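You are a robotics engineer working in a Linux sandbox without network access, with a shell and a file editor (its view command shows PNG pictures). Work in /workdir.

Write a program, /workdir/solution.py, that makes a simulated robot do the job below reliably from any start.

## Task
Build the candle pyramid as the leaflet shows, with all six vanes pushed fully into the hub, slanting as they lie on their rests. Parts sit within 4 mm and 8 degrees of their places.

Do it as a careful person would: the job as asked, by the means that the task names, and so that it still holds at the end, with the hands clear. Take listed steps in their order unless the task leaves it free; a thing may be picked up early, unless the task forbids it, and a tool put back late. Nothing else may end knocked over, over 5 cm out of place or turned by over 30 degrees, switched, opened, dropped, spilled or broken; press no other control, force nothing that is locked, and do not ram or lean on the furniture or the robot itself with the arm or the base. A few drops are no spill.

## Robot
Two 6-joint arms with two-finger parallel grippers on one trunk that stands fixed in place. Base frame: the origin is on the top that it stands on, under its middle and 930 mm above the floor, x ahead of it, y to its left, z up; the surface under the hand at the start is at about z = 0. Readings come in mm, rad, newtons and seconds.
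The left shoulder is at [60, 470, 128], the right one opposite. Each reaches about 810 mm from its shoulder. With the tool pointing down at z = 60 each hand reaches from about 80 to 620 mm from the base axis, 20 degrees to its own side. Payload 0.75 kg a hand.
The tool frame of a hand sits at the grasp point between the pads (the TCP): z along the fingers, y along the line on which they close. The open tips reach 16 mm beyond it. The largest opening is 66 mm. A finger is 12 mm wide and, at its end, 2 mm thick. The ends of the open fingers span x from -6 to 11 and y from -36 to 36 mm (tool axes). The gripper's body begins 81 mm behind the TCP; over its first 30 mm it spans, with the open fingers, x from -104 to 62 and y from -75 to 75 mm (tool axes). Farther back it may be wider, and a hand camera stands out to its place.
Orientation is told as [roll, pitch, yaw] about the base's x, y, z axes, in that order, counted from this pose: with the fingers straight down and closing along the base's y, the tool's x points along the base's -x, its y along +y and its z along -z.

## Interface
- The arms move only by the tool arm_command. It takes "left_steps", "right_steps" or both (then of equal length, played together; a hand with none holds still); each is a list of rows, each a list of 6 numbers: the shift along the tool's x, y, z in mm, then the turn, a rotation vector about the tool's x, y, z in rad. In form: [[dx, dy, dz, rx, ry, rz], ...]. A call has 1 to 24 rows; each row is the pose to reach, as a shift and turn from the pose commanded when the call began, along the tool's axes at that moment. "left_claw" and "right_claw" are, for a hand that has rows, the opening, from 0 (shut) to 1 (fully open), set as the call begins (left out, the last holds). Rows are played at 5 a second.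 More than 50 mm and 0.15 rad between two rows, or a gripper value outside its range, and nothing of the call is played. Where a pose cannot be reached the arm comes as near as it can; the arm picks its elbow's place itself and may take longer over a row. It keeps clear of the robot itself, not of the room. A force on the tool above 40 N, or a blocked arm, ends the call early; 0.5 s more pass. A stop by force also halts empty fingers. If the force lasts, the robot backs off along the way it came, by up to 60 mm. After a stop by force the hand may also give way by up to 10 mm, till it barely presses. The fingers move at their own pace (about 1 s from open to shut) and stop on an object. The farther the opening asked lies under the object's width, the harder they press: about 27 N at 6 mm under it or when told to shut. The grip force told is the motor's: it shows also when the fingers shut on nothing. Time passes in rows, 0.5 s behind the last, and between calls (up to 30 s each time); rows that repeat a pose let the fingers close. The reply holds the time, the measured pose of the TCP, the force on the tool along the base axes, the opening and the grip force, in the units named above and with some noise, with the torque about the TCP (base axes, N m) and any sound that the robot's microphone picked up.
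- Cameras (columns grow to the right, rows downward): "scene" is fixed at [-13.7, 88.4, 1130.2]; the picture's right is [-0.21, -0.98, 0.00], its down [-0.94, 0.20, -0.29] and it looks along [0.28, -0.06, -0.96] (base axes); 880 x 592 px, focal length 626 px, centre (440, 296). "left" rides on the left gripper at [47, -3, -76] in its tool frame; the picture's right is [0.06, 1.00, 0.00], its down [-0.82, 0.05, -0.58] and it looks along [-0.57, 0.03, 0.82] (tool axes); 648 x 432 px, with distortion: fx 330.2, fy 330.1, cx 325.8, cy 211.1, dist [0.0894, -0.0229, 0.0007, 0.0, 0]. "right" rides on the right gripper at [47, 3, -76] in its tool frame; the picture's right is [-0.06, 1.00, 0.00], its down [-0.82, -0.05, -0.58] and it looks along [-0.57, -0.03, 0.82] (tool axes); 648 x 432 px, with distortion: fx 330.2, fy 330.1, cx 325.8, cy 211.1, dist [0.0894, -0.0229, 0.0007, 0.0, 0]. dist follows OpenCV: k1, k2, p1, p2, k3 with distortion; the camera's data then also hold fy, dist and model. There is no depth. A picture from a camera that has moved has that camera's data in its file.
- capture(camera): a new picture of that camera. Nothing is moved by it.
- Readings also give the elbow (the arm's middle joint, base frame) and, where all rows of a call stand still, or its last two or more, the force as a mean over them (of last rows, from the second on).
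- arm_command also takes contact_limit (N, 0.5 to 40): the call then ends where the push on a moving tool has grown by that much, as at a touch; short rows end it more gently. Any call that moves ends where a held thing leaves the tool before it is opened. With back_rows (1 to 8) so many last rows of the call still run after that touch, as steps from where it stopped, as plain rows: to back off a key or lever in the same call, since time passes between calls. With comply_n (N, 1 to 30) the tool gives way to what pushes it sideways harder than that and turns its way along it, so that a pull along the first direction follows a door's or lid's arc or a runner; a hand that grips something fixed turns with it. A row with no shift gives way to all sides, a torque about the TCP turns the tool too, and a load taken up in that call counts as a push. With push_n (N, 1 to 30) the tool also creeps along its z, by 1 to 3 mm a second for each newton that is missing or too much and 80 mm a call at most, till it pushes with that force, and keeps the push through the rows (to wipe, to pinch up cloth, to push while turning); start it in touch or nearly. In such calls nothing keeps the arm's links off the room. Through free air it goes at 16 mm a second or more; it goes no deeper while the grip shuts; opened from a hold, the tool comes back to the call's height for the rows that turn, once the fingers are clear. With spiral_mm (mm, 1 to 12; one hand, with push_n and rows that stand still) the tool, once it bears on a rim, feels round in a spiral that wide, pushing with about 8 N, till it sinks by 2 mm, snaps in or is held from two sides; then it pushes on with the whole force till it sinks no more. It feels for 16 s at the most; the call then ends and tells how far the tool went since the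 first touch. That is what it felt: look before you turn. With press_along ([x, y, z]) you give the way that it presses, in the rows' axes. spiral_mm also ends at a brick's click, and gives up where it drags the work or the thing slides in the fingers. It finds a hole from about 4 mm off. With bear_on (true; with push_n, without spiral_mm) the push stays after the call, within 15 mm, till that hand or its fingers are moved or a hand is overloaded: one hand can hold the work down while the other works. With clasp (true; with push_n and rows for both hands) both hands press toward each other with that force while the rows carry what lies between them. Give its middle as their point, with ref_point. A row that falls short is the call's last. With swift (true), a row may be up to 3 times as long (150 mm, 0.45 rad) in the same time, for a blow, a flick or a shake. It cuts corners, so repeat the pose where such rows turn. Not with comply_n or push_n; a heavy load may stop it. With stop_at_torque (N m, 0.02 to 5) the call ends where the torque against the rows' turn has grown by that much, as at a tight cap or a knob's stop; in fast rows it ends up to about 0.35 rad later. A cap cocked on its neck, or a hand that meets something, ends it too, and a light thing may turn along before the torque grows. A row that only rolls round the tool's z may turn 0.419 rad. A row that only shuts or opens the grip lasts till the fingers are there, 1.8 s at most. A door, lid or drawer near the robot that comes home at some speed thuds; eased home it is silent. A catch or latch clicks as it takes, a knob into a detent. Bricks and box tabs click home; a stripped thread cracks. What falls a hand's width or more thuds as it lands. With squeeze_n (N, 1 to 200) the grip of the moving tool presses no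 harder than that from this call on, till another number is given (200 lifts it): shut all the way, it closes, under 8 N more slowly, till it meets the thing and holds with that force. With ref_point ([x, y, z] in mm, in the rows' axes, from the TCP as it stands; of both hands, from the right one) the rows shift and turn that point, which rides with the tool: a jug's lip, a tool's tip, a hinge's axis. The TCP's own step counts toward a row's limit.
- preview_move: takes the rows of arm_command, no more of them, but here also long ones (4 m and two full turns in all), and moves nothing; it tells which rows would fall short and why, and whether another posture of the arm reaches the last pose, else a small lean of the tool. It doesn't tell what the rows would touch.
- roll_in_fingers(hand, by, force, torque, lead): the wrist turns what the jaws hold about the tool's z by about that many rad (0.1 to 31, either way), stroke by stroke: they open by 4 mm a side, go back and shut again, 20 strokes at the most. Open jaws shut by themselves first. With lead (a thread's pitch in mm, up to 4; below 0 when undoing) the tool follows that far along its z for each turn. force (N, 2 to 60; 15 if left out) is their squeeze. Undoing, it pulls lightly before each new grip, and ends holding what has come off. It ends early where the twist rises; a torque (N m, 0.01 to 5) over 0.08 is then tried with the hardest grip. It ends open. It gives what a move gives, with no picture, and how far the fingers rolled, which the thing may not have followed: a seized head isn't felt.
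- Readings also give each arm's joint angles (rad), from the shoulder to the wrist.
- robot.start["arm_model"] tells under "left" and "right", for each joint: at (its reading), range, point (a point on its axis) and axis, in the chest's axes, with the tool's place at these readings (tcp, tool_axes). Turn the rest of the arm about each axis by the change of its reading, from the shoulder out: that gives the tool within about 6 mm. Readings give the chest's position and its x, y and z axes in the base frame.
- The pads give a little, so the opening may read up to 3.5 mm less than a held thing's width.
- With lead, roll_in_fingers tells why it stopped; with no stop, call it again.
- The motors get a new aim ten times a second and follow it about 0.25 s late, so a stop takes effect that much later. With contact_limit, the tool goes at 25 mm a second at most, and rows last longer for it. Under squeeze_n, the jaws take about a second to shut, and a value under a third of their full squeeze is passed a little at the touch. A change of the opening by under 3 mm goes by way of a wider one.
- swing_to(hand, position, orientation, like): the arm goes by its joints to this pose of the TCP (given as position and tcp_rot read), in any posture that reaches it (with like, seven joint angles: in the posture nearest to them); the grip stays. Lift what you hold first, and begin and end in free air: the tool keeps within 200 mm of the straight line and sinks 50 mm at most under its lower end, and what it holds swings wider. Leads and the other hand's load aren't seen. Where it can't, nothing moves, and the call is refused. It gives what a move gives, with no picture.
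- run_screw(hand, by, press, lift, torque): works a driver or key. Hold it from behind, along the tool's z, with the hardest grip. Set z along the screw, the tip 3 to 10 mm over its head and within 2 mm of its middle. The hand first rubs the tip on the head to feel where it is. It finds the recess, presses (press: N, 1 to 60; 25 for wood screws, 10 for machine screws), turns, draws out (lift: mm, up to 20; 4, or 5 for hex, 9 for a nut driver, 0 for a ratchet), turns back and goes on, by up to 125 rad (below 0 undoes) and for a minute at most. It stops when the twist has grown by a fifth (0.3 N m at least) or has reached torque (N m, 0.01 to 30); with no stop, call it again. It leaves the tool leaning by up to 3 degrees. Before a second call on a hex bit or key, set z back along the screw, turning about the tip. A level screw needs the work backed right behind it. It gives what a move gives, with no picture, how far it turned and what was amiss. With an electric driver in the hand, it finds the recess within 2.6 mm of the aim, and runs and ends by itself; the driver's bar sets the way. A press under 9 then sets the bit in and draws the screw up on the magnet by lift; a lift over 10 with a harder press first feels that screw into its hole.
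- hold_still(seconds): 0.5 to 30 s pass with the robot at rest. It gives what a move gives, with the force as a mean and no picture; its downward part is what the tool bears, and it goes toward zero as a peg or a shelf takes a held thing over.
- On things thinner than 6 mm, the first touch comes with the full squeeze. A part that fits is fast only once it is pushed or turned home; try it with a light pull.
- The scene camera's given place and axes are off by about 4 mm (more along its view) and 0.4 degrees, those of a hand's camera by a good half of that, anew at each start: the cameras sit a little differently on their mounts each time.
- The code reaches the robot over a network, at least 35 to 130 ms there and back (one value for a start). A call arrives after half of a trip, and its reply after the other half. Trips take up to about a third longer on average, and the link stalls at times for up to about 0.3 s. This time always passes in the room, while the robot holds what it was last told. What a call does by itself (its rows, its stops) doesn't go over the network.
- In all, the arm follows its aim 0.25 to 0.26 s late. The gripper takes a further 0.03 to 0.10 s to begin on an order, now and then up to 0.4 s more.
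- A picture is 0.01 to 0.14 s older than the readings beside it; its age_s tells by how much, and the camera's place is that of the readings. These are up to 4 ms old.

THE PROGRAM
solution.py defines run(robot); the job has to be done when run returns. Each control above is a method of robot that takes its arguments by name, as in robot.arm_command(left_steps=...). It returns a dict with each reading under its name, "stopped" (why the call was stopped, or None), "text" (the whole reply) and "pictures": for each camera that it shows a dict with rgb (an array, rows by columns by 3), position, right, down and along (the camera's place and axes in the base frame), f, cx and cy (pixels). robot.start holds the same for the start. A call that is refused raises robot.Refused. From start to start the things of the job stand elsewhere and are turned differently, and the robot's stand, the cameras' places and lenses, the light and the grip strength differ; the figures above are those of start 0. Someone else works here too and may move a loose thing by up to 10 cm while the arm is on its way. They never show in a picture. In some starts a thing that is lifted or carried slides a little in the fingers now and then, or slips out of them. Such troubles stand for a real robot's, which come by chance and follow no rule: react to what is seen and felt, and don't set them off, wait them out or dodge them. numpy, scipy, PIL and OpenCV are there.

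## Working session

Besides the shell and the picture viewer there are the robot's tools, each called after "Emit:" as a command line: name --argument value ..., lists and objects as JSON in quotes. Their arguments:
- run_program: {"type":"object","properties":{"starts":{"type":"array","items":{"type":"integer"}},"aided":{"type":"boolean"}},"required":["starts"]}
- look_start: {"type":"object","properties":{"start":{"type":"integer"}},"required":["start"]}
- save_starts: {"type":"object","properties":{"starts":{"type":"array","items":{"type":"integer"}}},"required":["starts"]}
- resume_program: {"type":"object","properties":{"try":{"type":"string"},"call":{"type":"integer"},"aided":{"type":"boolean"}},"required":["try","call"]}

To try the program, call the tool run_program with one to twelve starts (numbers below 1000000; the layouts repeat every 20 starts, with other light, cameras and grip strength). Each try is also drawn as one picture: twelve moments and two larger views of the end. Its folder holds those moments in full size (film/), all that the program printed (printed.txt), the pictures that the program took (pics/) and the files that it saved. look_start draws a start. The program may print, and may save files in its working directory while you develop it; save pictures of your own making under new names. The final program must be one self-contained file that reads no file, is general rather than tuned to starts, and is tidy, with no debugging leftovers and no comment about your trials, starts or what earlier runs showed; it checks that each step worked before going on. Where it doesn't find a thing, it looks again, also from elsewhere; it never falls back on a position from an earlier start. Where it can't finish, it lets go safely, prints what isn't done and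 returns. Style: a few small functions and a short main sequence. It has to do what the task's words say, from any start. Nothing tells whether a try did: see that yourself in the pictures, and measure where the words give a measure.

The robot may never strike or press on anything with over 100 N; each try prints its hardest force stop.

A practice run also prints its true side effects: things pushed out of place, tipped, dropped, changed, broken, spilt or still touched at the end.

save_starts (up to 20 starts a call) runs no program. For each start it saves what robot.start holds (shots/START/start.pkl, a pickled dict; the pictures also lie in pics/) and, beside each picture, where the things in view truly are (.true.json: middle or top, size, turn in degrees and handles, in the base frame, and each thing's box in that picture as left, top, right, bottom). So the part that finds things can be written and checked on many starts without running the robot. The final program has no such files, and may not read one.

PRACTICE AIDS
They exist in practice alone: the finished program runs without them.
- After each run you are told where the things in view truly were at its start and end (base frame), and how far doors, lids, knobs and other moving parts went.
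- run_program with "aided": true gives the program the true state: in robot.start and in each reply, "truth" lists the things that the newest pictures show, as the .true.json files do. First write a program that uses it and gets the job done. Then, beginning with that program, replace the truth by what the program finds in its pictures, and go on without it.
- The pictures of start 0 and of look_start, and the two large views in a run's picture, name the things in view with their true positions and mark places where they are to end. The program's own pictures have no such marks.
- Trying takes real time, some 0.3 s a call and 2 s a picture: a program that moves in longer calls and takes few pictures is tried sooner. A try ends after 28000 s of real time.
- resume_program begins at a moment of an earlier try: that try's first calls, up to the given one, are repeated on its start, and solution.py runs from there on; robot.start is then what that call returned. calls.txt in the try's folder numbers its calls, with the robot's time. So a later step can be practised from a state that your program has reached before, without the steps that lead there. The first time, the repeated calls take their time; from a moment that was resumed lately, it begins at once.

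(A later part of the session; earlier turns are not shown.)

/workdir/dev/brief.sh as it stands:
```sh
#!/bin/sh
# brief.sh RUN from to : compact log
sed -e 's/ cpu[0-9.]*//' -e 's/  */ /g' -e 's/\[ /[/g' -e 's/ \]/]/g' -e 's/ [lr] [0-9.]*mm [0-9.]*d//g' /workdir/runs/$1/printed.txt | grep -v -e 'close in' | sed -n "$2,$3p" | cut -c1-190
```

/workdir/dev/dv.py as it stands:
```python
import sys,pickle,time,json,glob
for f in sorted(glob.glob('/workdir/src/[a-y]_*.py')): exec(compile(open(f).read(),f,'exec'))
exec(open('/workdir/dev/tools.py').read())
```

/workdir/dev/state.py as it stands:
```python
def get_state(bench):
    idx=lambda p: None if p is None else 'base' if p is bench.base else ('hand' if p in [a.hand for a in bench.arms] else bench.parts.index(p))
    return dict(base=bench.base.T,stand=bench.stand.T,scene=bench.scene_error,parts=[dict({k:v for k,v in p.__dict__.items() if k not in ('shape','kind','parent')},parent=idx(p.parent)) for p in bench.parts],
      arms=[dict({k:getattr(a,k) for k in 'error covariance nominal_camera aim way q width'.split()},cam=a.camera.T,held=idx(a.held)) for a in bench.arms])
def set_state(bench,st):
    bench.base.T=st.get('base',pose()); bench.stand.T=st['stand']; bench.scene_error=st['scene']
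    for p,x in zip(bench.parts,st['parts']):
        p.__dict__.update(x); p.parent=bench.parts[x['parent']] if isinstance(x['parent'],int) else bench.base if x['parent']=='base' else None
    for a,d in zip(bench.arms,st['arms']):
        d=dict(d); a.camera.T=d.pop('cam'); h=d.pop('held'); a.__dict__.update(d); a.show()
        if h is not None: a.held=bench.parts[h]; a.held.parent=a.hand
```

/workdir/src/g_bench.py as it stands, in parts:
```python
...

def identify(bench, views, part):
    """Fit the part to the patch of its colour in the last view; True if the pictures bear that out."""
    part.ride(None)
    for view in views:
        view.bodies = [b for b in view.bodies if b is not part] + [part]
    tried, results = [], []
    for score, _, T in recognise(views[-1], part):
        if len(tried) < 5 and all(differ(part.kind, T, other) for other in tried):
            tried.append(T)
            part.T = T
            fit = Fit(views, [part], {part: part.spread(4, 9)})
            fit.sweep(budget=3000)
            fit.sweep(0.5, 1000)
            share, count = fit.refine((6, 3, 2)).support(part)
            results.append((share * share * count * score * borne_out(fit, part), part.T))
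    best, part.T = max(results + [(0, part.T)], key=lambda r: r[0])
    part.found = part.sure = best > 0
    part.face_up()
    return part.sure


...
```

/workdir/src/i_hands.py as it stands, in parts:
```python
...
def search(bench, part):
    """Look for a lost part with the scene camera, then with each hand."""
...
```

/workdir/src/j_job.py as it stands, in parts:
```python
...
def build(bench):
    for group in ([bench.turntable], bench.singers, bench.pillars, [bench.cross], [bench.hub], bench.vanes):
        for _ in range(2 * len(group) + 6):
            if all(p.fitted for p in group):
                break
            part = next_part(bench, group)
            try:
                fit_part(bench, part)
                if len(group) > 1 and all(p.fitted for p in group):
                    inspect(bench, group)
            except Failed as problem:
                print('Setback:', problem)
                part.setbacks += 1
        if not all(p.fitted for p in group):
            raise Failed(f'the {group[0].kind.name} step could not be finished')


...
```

```bash
cd /workdir; cat > dev/ev.sh <<'E'
#!/bin/sh
# ev.sh RUN : one line per part, with setbacks and notes
python3 - "$@" <<'P'
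import sys,re
for run in sys.argv[1:]:
    print('####',run); out=''; last=None
    for l in open(f'/workdir/runs/{run}/printed.txt'):
        l=l.strip(); m=re.match(r'== state before (\w+) (\d+) call (\d+) t(\d+)',l)
        if m: out+='\n%s%s c%s t%s:'%(m[1][:3],m[2],m[3],m[4])
        elif l.startswith('grasp'): w=l.split(); out+=' '+w[2][0]+('NONE' if 'None' in l else '/'.join(re.findall(r'az\S+|lean\S+| up | dn ',l)).replace(' ',''))
        elif l.startswith('gripped'): out+=' g'+l.split()[1]
        elif l.startswith('peek'): out+=' '+re.search(r'short (\S+)',l)[1]+('!' if 'REJ' in l else '')
        elif l.startswith('run_in -'): out+=' >'
        elif l.startswith('judged'): w=l.split(); out+=' [%s %s %s %s]'%(w[2][0],w[4],w[6],w[8])
        elif l.startswith('!'): out+=' !'+re.sub(r"arm_command (None )?|call |out of reach, approached as far as the arm can: row \d+ |\(1 is at the shoulder\)",'',l[2:])[:75]
        elif l.startswith(('Setback','Stopped','Not in','The pyr','While','swing','staging','holes')): out+=' <'+l.replace('Setback: ','')[:50]+'>'
        elif l.startswith('identify') and 'False' in l: out+=' idF'
    seen=None
    for l in out.split('\n'):
        if l!=seen: print(l[:int(__import__('os').environ.get('W',420))])
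        seen=l
P
E
chmod +x dev/ev.sh; dev/ev.sh 016_start20 016_start22 016_start23 016_start27 016_start30 016_start36
```

```text
#### 016_start20

tur0 c35 t47: laz-176/lean22/dn g4.9 > 11.5 > 8.8 5.1 2.3 0.3 [T 0.1 0.3 0.4]
sin2 c79 t102: raz120/lean36/dn g18.6 > 8.4! > 9.1! > 8.6 > 9.2! > 9.0 <the singer does not go into its hole>
sin2 c142 t180: > 8.5 > 8.9 > 9.0! > 7.7 > 8.6! <the singer does not go into its hole>
sin2 c192 t235: > 6.1 0.6 [T 0.2 0.5 1.7]
sin3 c212 t256: raz14/lean24/dn g18.4 > 5.6 0.0 [T 0.5 0.3 0.9]
sin4 c244 t297: raz-120/lean34/dn g18.4 > 6.5 0.3 [T 0.2 0.5 2.2] [T 0.2 0.5 1.7] [T 0.4 0.4 0.8] [T 0.3 0.5 2.1]
pil5 c280 t348: laz60/lean45/dn g18.4 > 9.6 > 7.2 4.2 0.3 [T 0.2 0.4 0.1]
pil6 c321 t403: laz-105/lean35/dn g18.3 > 11.3 > 10.1 > 9.5 2.4 0.5 [T 0.4 0.2 0.2]
pil7 c369 t458: laz75/lean45/dn g18.5 > 9.9 > 9.4 2.3 1.1 0.4 [T 0.2 0.7 0.3]
pil8 c412 t510: laz15/lean25/dn g18.3 > 9.9 > 8.8 1.9 -0.6 [T 0.2 0.2 0.1] [T 0.3 0.1 0.1] [T 0.1 0.2 0.2] [T 0.1 0.5 0.3] [T 0.2 0.2 0.1]
cro9 c455 t559: laz45/lean25/dn g25.0 > 36.2 30.1 25.1 22.9 16.1 11.3 8.9 5.4 1.4 1.4 2.0 2.0 0.7 [T 0.2 0.6 0.2]
hub1 c518 t622: raz-41/lean14/dn g14.6 > 10.9 3.2 0.5 [T 0.1 0.5 0.4]
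van10 c550 t664: raz90/lean20/dn g6.7 > 12.8 > 12.3! > 10.8 3.5 -0.6! > 11.6 3.8 -0.5 <swing 61> 2.1 1.3 0.6 [T 0.3 0.5 2.5]
van11 c625 t738: raz90/lean20/dn g6.6 > 12.3 5.3 2.6! > 13.1! > 12.1! > 11.8! > 12.0! <the vane does not go into its hole>
van11 c688 t800: > 12.8 > 12.5 > 12.1 4.8 -0.3 <swing 62> 2.0 3.6 4.2! > 13.5 > 14.3 > 13.2 > 14.5 > 12.7 <the vane does not go into its hole>
van11 c783 t887: > 11.7 5.2 -0.3 <swing 65> 2.9 4.4! > 13.0! > 12.8! > 12.0! > 11.1! > 13.8! <the vane does not go into its hole>
van11 c856 t956: > 14.2! > 8.3! > 12.7! > 17.0! > 13.5! <the vane does not go into its hole>
van11 c906 t1002: > 0.9! > 5.3! > 3.0! > 3.1! > 12.6! <the vane does not go into its hole>
van11 c956 t1047: > 6.0! > 5.4! > 6.5! > 6.4! > 6.4! <the vane does not go into its hole>
van11 c1006 t1095: > 7.4! > 6.4! > 5.8! > 9.5! > 4.8! <the vane does not go into its hole>
van11 c1056 t1143: > 9.6! > 10.4! > 10.2! > 10.8! > 9.2! <the vane does not go into its hole>
van11 c1106 t1188: > 9.5! > 11.2! > 11.1! > 11.0! > 9.3! <the vane does not go into its hole>
van11 c1156 t1233: > 11.1! > 11.0! > 10.8! > 11.0! > 12.3! <the vane does not go into its hole>
van11 c1206 t1278: > 11.3! > 10.4! > 10.1! > 2.8! > 12.3! <the vane does not go into its hole>
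van11 c1256 t1326: > 7.8! > 2.5! > 1.8! > 5.2! > 5.9! <the vane does not go into its hole>
van11 c1306 t1371: > 5.2! > 5.7! > 5.9! > 11.5! > 10.0! <the vane does not go into its hole>
van11 c1356 t1416: <no way to put the vane in>
van11 c1356 t1416: <no way to put the vane in> <Stopped: the vane step could not be finished> <Not in place: 5 x vane>
#### 016_start22

tur0 c35 t51: laz57/lean35/dn g4.8 > 8.1 0.3 [T 0.1 0.3 0.5]
sin4 c66 t103: raz101/lean15/up g18.7 > 4.3 0.5! > 5.4 0.4! > 6.7 0.7! > 6.7! > 8.8 <the singer does not go into its hole>
sin4 c137 t188: > 3.4 0.7! > 4.4 1.7! > 5.8 0.5! > 6.0 1.0! > 5.8 1.5! <the singer does not go into its hole>
sin4 c202 t255: > 5.2! > 5.2 0.6 [T 0.3 0.1 1.7]
sin2 c231 t287: raz-166/lean35/dn g18.8 > 9.6! > 7.4 0.7 [T 0.1 0.5 2.8]
sin3 c273 t348: raz-46/lean36/dn g18.6 > 9.2 > 8.5 > 6.5 0.4 [T 0.3 0.9 0.8] [T 0.2 0.4 2.8] [T 0.2 0.6 0.9] [T 0.3 0.1 1.8]
pil5 c327 t417: laz-165/lean25/dn g18.4 > 9.3 2.0 0.2 [T 0.1 0.5 0.1]
pil6 c357 t456: laz90/lean15/dn <the pillar is not as it was seen>
pil7 c359 t464: laz-90/lean25/dn g18.4 > 8.2 0.7 [T 0.4 0.4 0.2]
pil8 c387 t501: laz75/lean35/dn g18.5 > 8.1 0.2 [T 0.1 0.3 0.2]
pil6 c415 t541: laz61/lean30/up !418 stopped in row 24 (left hand): the force on the tool passed its limit a <the left arm was stopped: stopped in row 24 (left >
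pil6 c419 t555: laz61/lean30/up !421 stopped in row 3 (left hand): the force on the tool passed its limit at <the left arm was stopped: stopped in row 3 (left h>
pil6 c422 t560: laz61/lean30/up !424 stopped in row 2 (left hand): the force on the tool passed its limit at <the left arm was stopped: stopped in row 2 (left h>
pil6 c425 t565: laz61/lean30/up !427 stopped in row 2 (left hand): the force on the tool passed its limit at <the left arm was stopped: stopped in row 2 (left h>
pil6 c428 t570: laz61/lean30/up !430 stopped in row 2 (left hand): the force on the tool passed its limit at <the left arm was stopped: stopped in row 2 (left h>
pil6 c431 t574: laz61/lean30/up !433 stopped in row 2 (left hand): the force on the tool passed its limit at <the left arm was stopped: stopped in row 2 (left h>
pil6 c434 t579: laz61/lean30/up !436 stopped in row 2 (left hand): the force on the tool passed its limit at <the left arm was stopped: stopped in row 2 (left h>
pil6 c437 t584: laz61/lean30/up !439 stopped in row 2 (left hand): the force on the tool passed its limit at <the left arm was stopped: stopped in row 2 (left h>
pil6 c440 t588: laz61/lean30/up !442 stopped in row 2 (left hand): the force on the tool passed its limit at <the left arm was stopped: stopped in row 2 (left h>
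pil6 c443 t593: laz61/lean30/up !445 stopped in row 2 (left hand): the force on the tool passed its limit at <the left arm was stopped: stopped in row 2 (left h> <Stopped: the pillar step could not be finished> <Not in place: 1 x hub, 1 x pillar, 1 x cross, 6 x >
#### 016_start23

tur0 c35 t51: laz148/lean34/dn g5.2 > 7.2 0.3 [T 0.1 0.2 0.1]
sin2 c65 t96: raz-5/lean25/up g18.6 > 8.0 > 8.7 > 8.2 > 8.6 > 7.5 1.2 0.2! <the singer does not go into its hole>
sin2 c133 t174: > 7.6 1.5 0.2 [T 0.2 0.5 0.1]
sin3 c156 t197: raz90/lean34/dn g18.8 > 8.3 > 8.6 > 9.0 > 8.6 > 9.0 <the singer does not go into its hole>
sin3 c218 t267: > 9.2 > 8.7 > 8.4 > 8.8 > 9.2! <the singer does not go into its hole>
sin3 c268 t319: > 8.5 > 9.1 > 9.1 > 6.3 0.4 [T 0.2 0.1 1.4]
sin4 c315 t368: laz-135/lean35/dn g18.2 > 5.9 0.5! > 5.9 0.4 [T 0.4 0.4 0.3] [T 0.2 0.4 0.3] [T 0.3 0.3 1.4] [T 0.3 0.2 0.2]
pil5 c364 t431: laz-165/lean25/dn g18.5 > 9.6 > 10.2 > 8.8 2.9 0.1 [T 0.2 0.5 0.2]
pil6 c413 t490: laz-105/lean35/dn g18.0 > 7.6 0.3 [T 0.3 0.3 0.4]
pil7 c440 t525: laz75/lean35/dn g18.2 > 8.2 0.2 [T 0.2 0.6 0.1]
pil8 c468 t567: laz60/lean25/dn g18.3 > 9.1 4.9 -0.4 [T 0.2 0.1 0.1] [T 0.1 0.4 0.2] [T 0.2 0.5 0.4] [T 0.2 0.5 0.1] [T 0.2 0.0 0.1]
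cro9 c502 t611: laz-135/lean35/dn g24.9 > 39.9 > 39.7 > 33.8 27.3 22.4 16.9 10.1 2.7 0.5 [T 0.4 0.4 0.2]
hub1 c562 t672: idF raz-60/lean26/dn g14.1 > 15.7 > 15.7 > 15.6 > 14.1 > 15.9 <the hub does not go into its hole>
hub1 c623 t742: > 15.9 > 15.9 > 12.0 3.2 0.6 [T 0.1 0.4 0.9]
van10 c664 t776: raz90/lean25/dn g6.9 > 10.4 2.5 0.2! > 15.3! > 9.6! > 13.9! > 12.5! <the vane does not go into its hole>
van10 c727 t837: > 11.7! > 14.3! > 12.9! > 12.4! > 9.7! <the vane does not go into its hole>
van10 c777 t882: > 9.0! > 11.6! !804 ['right hand (row 2: the arm would meet the other arm; short by 28.0 mm > 21.8! !807 ['the right wrist leant on something, up to 4 N'] > 15.1! !819 ['right hand (row 2: the arm would meet the other arm; short by 9.0 mm  > 22.8! <the vane does not go into its hole>
van10 c827 t929: <no way to put the vane in>
van10 c827 t929: <no way to put the vane in> <Stopped: the vane step could not be finished> !837 ['heard: thud'] <Not in place: 6 x vane>
#### 016_start27

tur0 c35 t56: laz-166/lean35/dn g4.9 > 11.9 > 7.9 0.3 [T 0.2 0.5 0.4]
sin2 c73 t106: lNONE <staging 16 cpu9.3> raz-0/lean1/dn g18.6 raz88/lean45/up g18.6 > 6.7! > 6.9 0.5 [T 0.3 0.4 1.7]
sin3 c133 t199: raz-15/lean34/dn g18.5 > 8.7 > 7.3 2.4 1.0! > 6.9 0.4 [T 0.5 0.2 0.6]
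sin4 c189 t266: raz150/lean36/dn g18.4 > 6.2 0.2! > 7.1 0.4 [T 0.3 0.4 0.8] [T 0.4 0.3 1.7] [T 0.5 0.2 0.6] [T 0.4 0.2 0.7]
pil5 c238 t330: laz60/lean45/dn g18.6 > 8.9 2.5 0.7 [T 0.3 0.3 0.1]
pil6 c271 t382: laz-105/lean35/dn g18.4 > 9.3 2.8 0.3 [T 0.3 0.3 0.6]
pil7 c301 t419: laz75/lean45/dn g18.2 > 8.6 0.3 [T 0.2 0.7 0.3]
pil8 c330 t461: laz15/lean25/dn g18.4 > 9.4 9.8 3.2 0.2 [T 0.2 0.0 0.2] [T 0.3 0.2 0.0] [T 0.3 0.4 0.6] [T 0.2 0.6 0.2] [T 0.2 0.3 0.3]
cro9 c368 t509: laz45/lean25/dn g25.0 > 36.8 29.7 22.3 14.7 8.6 2.9 1.0 [T 0.1 0.2 0.3]
hub1 c410 t556: raz-101/lean14/dn g14.7 > 12.9 5.0 0.4 [T -0.0 0.7 1.5]
van10 c442 t600: raz90/lean20/dn g6.6 > 11.5 5.9 3.0! > 11.7 5.6 2.3! > 6.9! > -0.8! > -0.5! <the vane does not go into its hole>
van10 c511 t668: > -0.4! > -0.3! > -0.2! > -0.3! > -0.4! <the vane does not go into its hole>
van10 c561 t714: > -0.4! > -0.3! > 0.2! > 0.0! > -0.2! <the vane does not go into its hole>
van10 c611 t760: > 4.5! > -0.3! > -0.0! > -0.4! > 5.1! <the vane does not go into its hole>
van10 c661 t808: > -0.3! > -0.1! > 0.0! > -0.1! > 0.1! <the vane does not go into its hole>
van10 c711 t855: > -0.3! > -0.7! > -1.0! > 1.9! > 1.4! <the vane does not go into its hole>
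van10 c761 t902: > 0.2! > 0.5! > -0.0! > 0.1! > 0.3! <the vane does not go into its hole>
van10 c811 t948: > 0.7! > 0.5! > 0.4! > 0.3! > 0.4! <the vane does not go into its hole>
van10 c861 t993: > -0.2! > 3.1! > 2.1! > -0.8! > 1.9! <the vane does not go into its hole>
van10 c911 t1040: > 0.5! > 1.7! > -1.0! > 2.0! > 1.6! <the vane does not go into its hole>
van10 c961 t1084: > -0.8! > -1.4! > -1.0! > 0.6! > -0.5! <the vane does not go into its hole>
van10 c1011 t1129: > 0.6! > 0.3! > 0.7! > 0.6! > 3.8! <the vane does not go into its hole>
van10 c1063 t1176: > 0.1! > -0.5! > -0.8! > -0.6! > -0.7! <the vane does not go into its hole>
van10 c1113 t1221: > -1.1! > -1.1! > -0.8! > -1.2! > -1.6! <the vane does not go into its hole>
van10 c1163 t1266: > 0.3! <the vane was not seen in the fingers>
van10 c1184 t1283: <the vane was not seen in the fingers>
van10 c1194 t1293: > 0.7! > 0.7! > 0.4! > 0.1! > -1.5! <the vane does not go into its hole>
van10 c1244 t1338: <the vane was not seen in the fingers> <Stopped: the vane step could not be finished> <Not in place: 6 x vane>
#### 016_start30

tur0 c35 t52: laz-173/lean10/dn g4.9 > 7.2 -0.0 [T 0.1 0.4 0.2]
sin2 c65 t100: lNONE <staging 16 cpu11.4> raz-180/lean3/up !71 ["right hand (row 11: the arm would meet the robot's body; short by 4.0  !75 ["right hand (row 10: the arm would meet the robot's body; short by 7.0  !76 ["right hand (row 12: the arm would meet the robot's body; short by 3.0  !77 ["right hand (row 17: the arm would meet the robot's body; short by 5.0  g0.0 !79 ['right hand (row 10: joint 6 at its end ; s
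sin3 c80 t145: !84 ['right hand (row 1: joint 6 at its end ; short by 12.0 mm and 0.122 rad idF !86 ['right hand (row 1: joint 6 at its end ; short by 36.0 mm and 0.017 rad idF <the singer is not where it was seen>
sin4 c88 t149: !92 ['right hand (row 1: joint 6 at its end ; short by 11.0 mm and 0.122 rad !93 stopped in row 3 (right hand): the force on the tool passed its limit at <the right arm was stopped: stopped in row 3 (right>
sin2 c94 t155: lNONE <staging 16 cpu11.2> raz-180/lean4/up !104 ["right hand (row 2: the arm would meet the robot's body; short by 3.0  !105 ["right hand (row 11: the arm would meet the robot's body; short by 6.0 !106 ["right hand (row 20: the arm would meet the robot's body; short by 7.0 !108 ["right hand (row 6: the arm would meet the robot's body; short by 7.0  g0.0 <the fingers shut to 0.0 mm on the singer>
sin4 c113 t206: !117 ['right hand (row 1: joint 5 at its end ; short by 39.0 mm and 0.035 ra raz89/lean13/up !119 ['right hand (row 1: joint 5 at its end ; short by 11.0 mm and 0.105 ra !124 ['right hand (row 2: joint 5 at its end ; short by 6.0 mm and 0.017 rad <the right arm cannot reach>
sin3 c125 t227: !130 ['right hand (row 4: joint 5 at its end ; short by 17.0 mm and 0.052 ra !132 ['right hand (row 1: joint 5 at its end ; short by 18.0 mm and 0.105 ra laz-60/lean35/dn g18.4 !143 ['right hand (row 1: joint 5 at its end ; short by 13.0 mm and 0.105 ra > 6.1! > 9.2 > 8.9 > 7.9 > 9.3! <the singer does not go into its hole>
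sin3 c193 t308: !194 ['right hand (row 7: joint 5 at its end ; short by 32.0 mm and 0.122 ra > 8.7 > 9.2! > 8.5 > 9.2! > 9.4! <the singer does not go into its hole>
sin3 c243 t359: !244 ['right hand (row 1: joint 5 at its end ; short by 26.0 mm and 0.07 rad > 8.7! > 9.2! > 8.6! > 9.3! > 9.2! <the singer does not go into its hole>
sin3 c294 t410: > 9.2! > 6.2 0.6! > 5.9 0.7! > 6.7 0.6 [T 0.1 0.5 0.9]
sin2 c347 t466: !351 ['right hand (row 14: joint 5 at its end ; short by 10.0 mm and 0.14 ra idF !353 ['right hand (row 1: joint 5 at its end ; short by 15.0 mm and 0.087 ra lNONE <staging 16 cpu12.8> raz1/lean1/dn !356 ["right hand (row 22: the arm would meet the robot's body; short by 13. !360 ["right hand (row 14: the arm would meet the robot's body; short by 4.0 !361 ["right hand (row 2: the arm would meet the ro
sin4 c366 t518: !370 ['right hand (row 7: joint 1 at its end ; short by 32.0 mm and 0.052 ra idF !374 ['right hand (row 3: joint 5 at its end ; short by 15.0 mm and 0.017 ra lNONE <staging 16 cpu7.5> lNONE <no grasp for the singer>
sin2 c375 t533: !379 ['right hand (row 1: the arm is stretched; short by 45.0 mm and 0.087 r !380 stopped in row 9 (right hand): the force on the tool passed its limit a <the right arm was stopped: stopped in row 9 (right> <Stopped: the singer step could not be finished> <Not in place: 1 x hub, 2 x singer, 4 x pillar, 1 x>
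#### 016_start36

tur0 c35 t50: raz36/lean25/dn g5.1 > 12.1 > 5.4 0.3 [T -0.0 0.3 0.4]
sin2 c73 t100: raz-15/lean34/dn g18.2 > 6.3 0.3 [T 0.3 0.4 0.6]
sin3 c105 t138: raz150/lean36/dn g18.6 > 8.2! > 9.4! > 9.4! > 9.3! > 9.5 <the singer does not go into its hole>
sin3 c169 t213: > 9.1 > 9.2 > 9.3! > 9.1 > 9.4! <the singer does not go into its hole>
sin3 c219 t261: > 9.3! > 9.6! > 9.6! > 9.5! > 9.2 <the singer does not go into its hole>
sin3 c269 t308: > 9.1 > 9.3! > 9.3 > 9.5! > 9.3 <the singer does not go into its hole>
sin3 c319 t356: > 9.5! > 9.3! > 9.3! > 9.2 > 9.3 <the singer does not go into its hole>
sin3 c369 t403: > 9.3! > 9.5! > 9.1! > 9.3! > 9.0! <the singer does not go into its hole>
sin3 c419 t450: > 9.3! > 9.4! > 9.1 > 9.2! > 9.3 <the singer does not go into its hole>
sin3 c469 t498: > 9.3 > 9.1 > 7.1 0.4 [T 0.3 0.5 1.2]
sin4 c507 t534: raz-105/lean35/dn g18.7 > 7.2 0.2 [T 0.3 0.7 1.4] [T 0.3 0.4 0.7] [T 0.2 0.4 1.2] [T 0.3 0.7 1.4]
pil5 c545 t586: laz-165/lean25/dn g18.1 > 11.1 > 10.5 > 8.1 0.3 [T 0.1 0.6 0.3]
pil6 c590 t638: laz90/lean15/dn <the pillar is not as it was seen>
pil7 c592 t646: laz-90/lean25/dn g18.5 > 9.7 > 9.5 8.9 0.5 [T 0.3 0.2 0.3]
pil8 c633 t693: laz75/lean35/dn g18.1 > 7.0 0.1 [T 0.1 0.3 0.2]
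pil6 c661 t734: laz67/lean35/up <the pillar is not as it was seen>
pil6 c666 t747: idF laz15/lean15/up <staging 16 cpu69.1> laz-163/lean0/up g18.2 laz-16/lean54/up g18.1 > 9.5 1.8 0.4 [T 0.4 0.4 0.1] [T 0.1 0.3 0.3] [T 0.3 0.2 0.1] [T 0.2 0.2 0.3] [T 0.1 0.4 0.1]
cro9 c725 t854: laz-135/lean35/dn g25.1 > 39.7 > 35.4 26.1 19.1 10.9 1.1 0.3 [T 0.2 0.8 0.2]
hub1 c775 t907: raz-92/lean24/dn g14.2 > 10.7 1.6 0.3 [T 0.3 0.3 0.8]
van10 c808 t953: raz90/lean25/dn g6.7 <no way to put the vane in>
van10 c815 t964: <no way to put the vane in>
van10 c815 t964: <no way to put the vane in> <Stopped: the vane step could not be finished> <Not in place: 6 x vane>
```

```bash
cd /workdir; grep -n "== state" runs/016_start36/printed.txt | head -12; dev/brief.sh 016_start36 45 95
```

```text
11:== state before turntable 0 call 35 t50
31:== state before singer 2 call 73 t100
47:== state before singer 3 call 105 t138
82:== state before singer 3 call 169 t213
111:== state before singer 3 call 219 t261
140:== state before singer 3 call 269 t308
169:== state before singer 3 call 319 t356
198:== state before singer 3 call 369 t403
227:== state before singer 3 call 419 t450
256:== state before singer 3 call 469 t498
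276:== state before singer 4 call 507 t534
296:== state before pillar 5 call 545 t586
 look28 c105 t138 marks 0.92/1301 | singer 0.94/301 d0.6,0.2 [-18.5 -32.4 39.3] tilt0.2 yaw45.0 | turntable 0.90/1039 d0.3,0.4 [0.6 0.6 24.6] tilt0.1 yaw120.6
 judged singer True short 0.3 aside 0.4 turned 0.6
== state before singer 3 call 105 t138
 look29 c108 t138 marks 0.92/1296
 look30 c110 t145 marks 0.82/254
 identify singer True [90.5 -294.1 9.8] tilt0.6 yaw0.0
 grasp singer right [90.5 -294.1 9.8] tilt0.6 yaw0.0 az150 lean36 dn cost 0.6
 look31 c113 t155 marks 0.79/619 | singer 0.87/290 d2.6,0.7 [90.1 -293.2 12.2] tilt0.1 yaw0.0
 gripped 18.6
 run_in 12 miss [0.2 -0.3 -1.7]
 look32 c124 t171 marks 0.79/590 | singer 0.81/233 d0.5,0.2 [58.8 1.8 58.1] tilt5.1 yaw-29.2 | turntable 0.75/456 d0.2,0.4 [0.5 0.6 24.4] tilt0.1 yaw120.3
 run_in 4 miss [0.7 -0.3 -0.6]
 look33 c127 t174 marks 0.81/580 | singer 0.79/236 d0.2,0.2 [48.9 1.8 50.9] tilt5.5 yaw-29.7 | turntable 0.69/417 d0.1,0.2 [0.5 0.5 24.4] tilt0.1 yaw120.1
 run_in -3.5 miss [1.2 -0.3 1.8]
 peek34 c130 t178 | singer 0.75/210 d1.3,0.1 | turntable 0.70/412 d0.6,1.8 => short 8.2 aside 0.6 rot [3.3 -6.2 -0.3] REJECTED
 look35 c133 t179 marks 0.80/612 | singer 0.79/221 d0.5,0.1 [41.4 1.1 54.8] tilt0.7 yaw-29.7 | turntable 0.74/482 d0.7,0.4 [-0.2 0.4 24.4] tilt0.0 yaw120.9
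 run_in 4 miss [-1. 0.2 0.]
 look36 c136 t183 marks 0.79/569 | singer 0.81/233 d0.1,0.1 [46.5 2.5 51.7] tilt5.1 yaw-29.1 | turntable 0.71/441 d0.1,0.2 [0.1 0.4 24.4] tilt0.1 yaw120.6
 run_in -3.5 miss [4.6 0.2 4.1]
 peek37 c139 t186 | singer 0.86/249 d2.3,0.2 | turntable 0.72/426 d0.1,0.2 => short 9.4 aside 5.1 rot [3.2 -4.7 -0.3] REJECTED
 look38 c142 t188 marks 0.80/609 | singer 0.78/221 d0.2,0.3 [43. 0.5 53.5] tilt0.7 yaw-29.5 | turntable 0.74/474 d0.2,0.2 [-0.2 0.3 24.4] tilt0.0 yaw120.8
 run_in 4 miss [0. -0.4 -0.6]
 look39 c145 t191 marks 0.81/573 | singer 0.82/239 d0.1,0.2 [47.6 1.7 50.9] tilt5.2 yaw-29.1 | turntable 0.72/431 d0.1,0.1 [-0.2 0.3 24.4] tilt0.0 yaw120.7
 run_in -3.5 miss [3. 0.2 4.1]
 peek40 c148 t195 | singer 0.87/249 d2.2,0.2 | turntable 0.72/433 d0.2,0.3 => short 9.4 aside 3.5 rot [2.9 -4.8 -0.2] REJECTED
 look41 c151 t196 marks 0.79/601 | singer 0.82/228 d0.2,0.2 [41.5 1.1 55.1] tilt0.8 yaw-29.1 | turntable 0.74/473 d0.0,0.1 [-0.2 0.4 24.4] tilt0.0 yaw120.9
 run_in 4 miss [0.6 0.9 1.1]
 look42 c154 t200 marks 0.80/573 | singer 0.82/239 d0.0,0.1 [48.4 3.2 52.7] tilt5.3 yaw-29.1 | turntable 0.71/423 d0.3,0.3 [-0.1 0.7 24.4] tilt0.2 yaw120.6
 run_in -3.5 miss [4.4 -0.2 4.1]
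 peek43 c157 t203 | singer 0.80/231 d1.8,0.2 | turntable 0.72/430 d0.5,0.3 => short 9.3 aside 4.4 rot [3.5 -4.6 -0.1] REJECTED
 look44 c160 t205 marks 0.80/614 | singer 0.80/228 d0.3,0.2 [42. 0.1 54.1] tilt0.8 yaw-29.4 | turntable 0.74/469 d0.3,0.2 [-0.1 0.3 24.4] tilt0.0 yaw120.8
 run_in 4 miss [0.9 -1.1 -1.1]
 look45 c163 t208 marks 0.82/582 | singer 0.83/245 d0.2,0.2 [48.3 1.1 50.5] tilt5.2 yaw-29.1 | turntable 0.69/419 d0.1,0.1 [-0.2 0.3 24.3] tilt0.1 yaw120.9
 run_in -3.5 miss [2.6 -0.1 3.8]
 peek46 c166 t212 | singer 0.81/231 d1.9,0.0 | turntable 0.71/422 d0.0,0.5 => short 9.5 aside 2.4 rot [3.2 -4.8 -0.6] 
 look47 c169 t213 marks 0.80/611 | singer 0.82/227 d0.1,0.1 [40.7 0.9 53.7] tilt0.7 yaw-28.9 | turntable 0.73/459 d0.2,0.4 [-0.1 0.4 24.4] tilt0.1 yaw120.8
Setback: the singer does not go into its hole
== state before singer 3 call 169 t213
 run_in 12 miss [1. -0.6 -1.8]
 look48 c174 t219 marks 0.78/602 | singer 0.79/228 d0.2,0.3 [58.9 1.7 57.8] tilt5.2 yaw-29.2 | turntable 0.76/457 d0.1,0.3 [-0. 0.3 24.4] tilt0.1 yaw121.0
 run_in 4 miss [0.7 0.2 0.1]
 look49 c177 t222 marks 0.81/596 | singer 0.82/243 d0.1,0.1 [48.4 2.4 51.6] tilt5.4 yaw-28.8 | turntable 0.72/435 d0.0,0.4 [0. 0.3 24.4] tilt0.1 yaw120.6
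 run_in -3.5 miss [2.9 -0.1 3.8]
 peek50 c180 t226 | singer 0.85/240 d1.6,0.0 | turntable 0.72/435 d0.3,0.2 => short 9.1 aside 2.8 rot [3.1 -5. -0.1] 
 look51 c183 t227 marks 0.81/637 | singer 0.82/233 d0.2,0.2 [40.2 1.2 53.2] tilt0.7 yaw-29.4 | turntable 0.73/474 d0.1,0.3 [-0.1 0.3 24.4] tilt0.0 yaw120.9
 run_in 4 miss [-1.2 0.1 -0.2]
 look52 c186 t231 marks 0.82/602 | singer 0.81/235 d0.1,0.1 [46.2 2.4 51.3] tilt5.0 yaw-29.0 | turntable 0.69/426 d0.1,0.1 [-0.2 0.3 24.4] tilt0.1 yaw120.8
 run_in -3.5 miss [2.5 0.5 3.8]
 peek53 c189 t234 | singer 0.84/240 d1.8,0.1 | turntable 0.71/434 d0.2,0.4 => short 9.2 aside 2.7 rot [3.1 -4.9 -0.5] 
 look54 c192 t236 marks 0.82/641 | singer 0.78/219 d0.2,0.3 [41.8 -0.5 54.3] tilt0.8 yaw-29.1 | turntable 0.72/473 d0.1,0.1 [-0.2 0.5 24.4] tilt0.1 yaw120.9
 run_in 4 miss [0.5 0.3 0.6]
```

```bash
cd /workdir; cat dev/replay.py; ls runs/016_start36/pics | head -5; ls runs/016_start36/pics | wc -l; du -sh runs; df -h /workdir | tail -1
```

```text
"Replay the saved looks of a run offline."
exec(open('/workdir/dev/dv.py').read())
exec(open('/workdir/dev/state.py').read())
def picfiles(run):
    "call number -> picture file (without ending)"
    calls=[int(l.split()[0]) for l in open(f'/workdir/runs/{run}/calls.txt') if 'capture' in l]
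    fs=sorted((f[:-4] for f in glob.glob(f'/workdir/runs/{run}/pics/*.png') if not os.path.basename(f).startswith('000')),key=lambda f:int(os.path.basename(f).split('_')[0]))
    return dict(zip(calls[::-1],fs[::-1]))
def picture(run,call):
    f=picfiles(run)[call]; p=json.load(open(f+'.json')); p['rgb']=cv2.imread(f+'.png')[...,::-1]; return p
class Tape:
    def __init__(s,run,call): s.start=pickle.load(open('/workdir/shots/0/start.pkl','rb')); s.call=call; s.run=run
    def capture(s,camera):
        s.call+=1; assert picfiles(s.run)[s.call].endswith(camera); return dict(pictures={camera:picture(s.run,s.call)})
def restore(run,k):
    K=pickle.load(open(f'/workdir/runs/{run}/K{k:03d}.pkl','rb'))
    b=Bench(Tape(run,K['call'])); set_state(b,K['state'])
    return b,[getattr(b,h) for h in K['arms']],{(b.base if i=='base' else b.parts[i]):r for i,r in K['doubts']}
def zoom(rgb,x,y,w,h,s,gamma=.75):
    im=(255*(np.asarray(rgb)[y:y+h,x:x+w]/255.)**gamma).astype('u1'); return cv2.resize(im,None,fx=s,fy=s,interpolation=cv2.INTER_CUBIC)
000_left.json
000_left.png
000_right.json
000_right.png
000_scene.json
872
1.3G	runs
/dev/vda        252G  2.8G   79G   4% /
```

```bash
cd /workdir; cat > dev/land.py <<'E'
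import sys,re,numpy as np
np.set_printoptions(precision=1,suppress=True)
num=lambda s:np.array([float(x) for x in re.findall(r'-?\d+\.?\d*(?:e-?\d+)?',s)])
for run in sys.argv[2:]:
    kind=None;m4=m0=None
    for l in open(f'/workdir/runs/{run}/printed.txt'):
        l=l.strip(); m=re.match(r'== state before (\w+)',l)
        if m: kind=m[1]
        elif l.startswith('run_in 4'): m4=num(l.split('miss')[1])
        elif l.startswith('run_in -'): m0=num(l.split('miss')[1])
        elif l.startswith('peek') and m0 is not None:
            if re.match(sys.argv[1],kind): print(run[4:],kind[:3],l.split()[0],'m4',m4,'m0',m0,re.sub(r'\s+',' ',l.split('|',1)[1]))
            m0=None
E
python3 dev/land.py 'tur|pil|cro|hub' 016_start20 016_start22 016_start23 016_start27 016_start36 | sed -e 's/  */ /g' -e 's/rot.*//' | cut -c6-150
```

```text
20 tur peek15 m4 [ 0.4 0. -1.3] m0 [ 1.8 -1.3 3.1] turntable 0.94/668 d1.5,0.8 => short 11.5 aside 0.9 
20 tur peek18 m4 [-0.2 -1.2 0.2] m0 [ 0.7 -0.2 0.7] turntable 0.95/710 d0.5,0.1 => short 8.8 aside 0.4 
20 pil peek83 m4 [-1.1 0.9 -1.4] m0 [ 0.5 -0.2 1.6] pillar 0.69/231 d0.8,0.1 => short 9.6 aside 0.8 
20 pil peek86 m4 [-0. 0.5 -0.9] m0 [-0. 0.4 -0.6] pillar 0.71/236 d0.9,0.1 => short 7.2 aside 0.4 
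20 pil peek93 m4 [ 0.6 1. -0.5] m0 [-0.9 -2.8 3.4] pillar 0.60/186 d2.4,1.7 => short 11.3 aside 2.6 
20 pil peek96 m4 [-0.7 -0.8 -0.2] m0 [ 0. -1.1 2.1] pillar 0.64/216 d0.9,0.3 => short 10.1 aside 1.2 
20 pil peek99 m4 [ 0.4 0.2 -0. ] m0 [ 1. -1.1 1.9] pillar 0.61/205 d1.0,0.6 => short 9.5 aside 0.5 
20 pil peek106 m4 [-0.3 -0.6 -0.9] m0 [ 1.2 -0.4 2. ] pillar 0.61/226 d0.7,0.4 => short 9.9 aside 0.8 
20 pil peek109 m4 [ 0.2 0.4 -0.4] m0 [-0.8 -0.6 1.2] pillar 0.61/218 d0.8,0.1 => short 9.4 aside 1.3 
20 pil peek117 m4 [-0.3 1.5 -1.2] m0 [ 0.4 -1.3 2. ] pillar 0.64/254 d0.6,0.0 => short 9.9 aside 1.4 
20 pil peek120 m4 [ 0.3 -0.3 -0.3] m0 [1.1 0.7 1.2] pillar 0.64/244 d0.5,0.2 => short 8.8 aside 0.9 
20 cro peek128 m4 [ 0.1 -0.4 -1.4] m0 [-1.1 0.3 -0.1] cross 0.93/682 d0.5,0.1 => short 36.2 aside 1.3 
20 hub peek146 m4 [-1.2 0.7 -0.2] m0 [ 0.5 0.4 -0.6] hub 0.89/331 d1.0,0.3 => short 10.9 aside 0.4 
22 tur peek15 m4 [-1.3 0.2 0.1] m0 [ 1.2 -0.3 -0.1] turntable 0.91/724 d1.2,0.5 => short 8.1 aside 0.1 
22 pil peek98 m4 [-0.6 -0.1 -0.2] m0 [1.2 0.5 1.7] pillar 0.67/283 d0.6,0.1 => short 9.3 aside 1.2 
22 pil peek106 m4 [0.1 0.3 0.7] m0 [0.9 0.6 0.4] pillar 0.77/352 d0.7,0.1 => short 8.2 aside 0.4 
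22 pil peek112 m4 [-1. -1. 0.2] m0 [-0.8 0.3 0.5] pillar 0.75/302 d0.4,0.1 => short 8.1 aside 0.5 
23 tur peek15 m4 [-1.1 0.4 0.7] m0 [ 0.7 -0.6 -0.7] turntable 0.92/792 d1.4,0.4 => short 7.2 aside 0.6 
23 pil peek110 m4 [ 0.4 -0.2 -1. ] m0 [ 0.2 -0.6 2.5] pillar 0.70/290 d0.5,0.1 => short 9.6 aside 0.7 
23 pil peek113 m4 [-1. 0.8 -1.1] m0 [ 1. -1.3 2.9] pillar 0.68/288 d1.2,0.2 => short 10.2 aside 0.5 
23 pil peek116 m4 [ 1. -0.9 1.5] m0 [ 0.6 -0.1 1.9] pillar 0.70/281 d0.9,0.1 => short 8.8 aside 0.3 
23 pil peek123 m4 [ 0. -0.5 0.2] m0 [ 0.3 -0.1 1. ] pillar 0.68/227 d1.2,0.2 => short 7.6 aside 0.4 
23 pil peek129 m4 [-0.8 -0.2 0. ] m0 [-0.3 -0.6 0.6] pillar 0.70/280 d0.3,0.1 => short 8.2 aside 0.9 
23 pil peek135 m4 [ 0. -0.4 -0.5] m0 [-0.6 -0.9 1.7] pillar 0.66/281 d0.2,0.1 => short 9.1 aside 1.3 
23 cro peek143 m4 [1.6 0.4 0.8] m0 [ 0.1 -0.2 4. ] cross 0.80/604 d0.6,0.2 => short 39.9 aside 0.4 
23 cro peek146 m4 [-0.4 -0. -2.2] m0 [0.5 0.2 4. ] cross 0.83/630 d0.8,0.2 => short 39.7 aside 1.0 
23 cro peek149 m4 [-0.2 -0. -0.2] m0 [ 0. -0.3 -1.9] cross 0.85/660 d0.9,0.2 => short 33.8 aside 0.5 
23 hub peek162 m4 [-0.9 -0.5 -0.1] m0 [0.1 0.8 3.8] hub 0.94/363 d0.4,0.3 => short 15.7 aside 1.2 
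23 hub peek165 m4 [ 0. -0.3 -0.5] m0 [0.2 0.1 3.8] hub 0.93/358 d0.9,0.2 => short 15.7 aside 1.0 
23 hub peek168 m4 [-0.1 0.3 -0.5] m0 [-0. -0.2 3.7] hub 0.94/362 d0.5,0.2 => short 15.6 aside 0.4 
23 hub peek171 m4 [ 0. 0.6 -0.7] m0 [ 1. -0.8 1.8] hub 0.96/364 d0.7,0.5 => short 14.1 aside 0.7 
23 hub peek174 m4 [ 0.1 -1.3 0.1] m0 [0.3 0.1 3.9] hub 0.94/360 d1.0,0.1 => short 15.9 aside 0.9 
23 hub peek178 m4 [-1. 0.7 -1.2] m0 [-0.4 0.4 3.9] hub 0.94/361 d0.5,0.1 => short 15.9 aside 1.0 
23 hub peek181 m4 [-1. -0.9 0.7] m0 [1.4 0. 3.8] hub 0.96/368 d1.0,0.2 => short 15.9 aside 1.3 
23 hub peek184 m4 [-0. 1.6 -0.5] m0 [ 0.6 -0.4 -0. ] hub 0.94/354 d0.7,0.3 => short 12.0 aside 0.5 
27 tur peek15 m4 [ 0.9 0.8 -0.5] m0 [-1.1 -6.1 3.7] turntable 0.86/650 d3.9,2.2 => short 11.9 aside 2.3 
27 tur peek18 m4 [-1.6 0.5 -1.8] m0 [-0.2 -0.7 0.4] turntable 0.86/664 d1.2,0.4 => short 7.9 aside 0.3 
27 pil peek67 m4 [-1.4 -0.4 -1.4] m0 [-0.8 -0.4 1.6] pillar 0.74/289 d0.9,0.1 => short 8.9 aside 0.4 
27 pil peek74 m4 [-0.2 -0.2 -1.4] m0 [-0.5 -0. 1.8] pillar 0.68/262 d0.9,0.1 => short 9.3 aside 0.5 
27 pil peek81 m4 [-2.1 1.2 -2. ] m0 [-0.5 -1. 0.7] pillar 0.60/233 d0.7,0.1 => short 8.6 aside 0.8 
27 pil peek87 m4 [ 0.9 -0.3 -1.1] m0 [ 0.3 -2.1 1.7] pillar 0.61/262 d1.2,0.7 => short 9.4 aside 1.1 
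27 cro peek96 m4 [ 0.2 -0.5 -2.6] m0 [ 0.9 -0.3 1. ] cross 0.92/702 d0.4,0.1 => short 36.8 aside 1.3 
27 hub peek108 m4 [-0.7 0.9 -0.9] m0 [ 0.2 -1.4 1.2] hub 0.84/317 d0.9,0.3 => short 12.9 aside 0.6 
36 tur peek15 m4 [ 0.9 -0.3 -0.4] m0 [2.3 1.5 4.6] turntable 0.87/729 d3.1,1.9 => short 12.1 aside 1.8 
36 tur peek18 m4 [-0.1 -1.3 1.6] m0 [-0.1 -0.2 -2.3] turntable 0.86/725 d0.3,0.4 => short 5.4 aside 0.3 
36 pil peek167 m4 [-0.2 -0.1 1.1] m0 [ 1.3 -2.9 3.6] pillar 0.68/285 d0.4,0.3 => short 11.1 aside 3.4 
36 pil peek170 m4 [ 0.2 0.7 -0.2] m0 [ 1.3 -1.2 2.9] pillar 0.66/275 d0.7,0.1 => short 10.5 aside 2.4 
36 pil peek173 m4 [ 1.2 -1.1 2.4] m0 [0. 0.7 0.8] pillar 0.68/277 d0.6,0.1 => short 8.1 aside 0.3 
36 pil peek180 m4 [-0.3 0.4 0.1] m0 [0.7 0.1 2.4] pillar 0.84/370 d1.2,0.1 => short 9.7 aside 1.6 
36 pil peek183 m4 [-0.1 0.1 -0.5] m0 [0.5 0.2 2.1] pillar 0.82/358 d0.9,0.2 => short 9.5 aside 1.1 
36 pil peek190 m4 [-0.7 0.5 -0.6] m0 [-0.5 0.3 -0.8] pillar 0.69/285 d0.7,0.1 => short 7.0 aside 0.1 
36 pil peek203 m4 [-1.4 0.9 -0.1] m0 [-0.6 -0.2 2. ] pillar 0.73/247 d0.9,0.2 => short 9.5 aside 0.3 
36 cro peek211 m4 [-7. -5.1 -3.7] m0 [-2.1 -1.5 3.6] cross 0.81/601 d1.0,1.2 => short 39.7 aside 3.1 
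36 cro peek214 m4 [-2. -1.1 -3.9] m0 [ 0.5 -0.3 -0.4] cross 0.89/675 d1.2,0.1 => short 35.4 aside 1.6 
36 hub peek225 m4 [-0.3 1.1 -0. ] m0 [-0.7 -0.5 -0.9] hub 0.96/361 d0.8,0.1 => short 10.7 aside 0.5 
```

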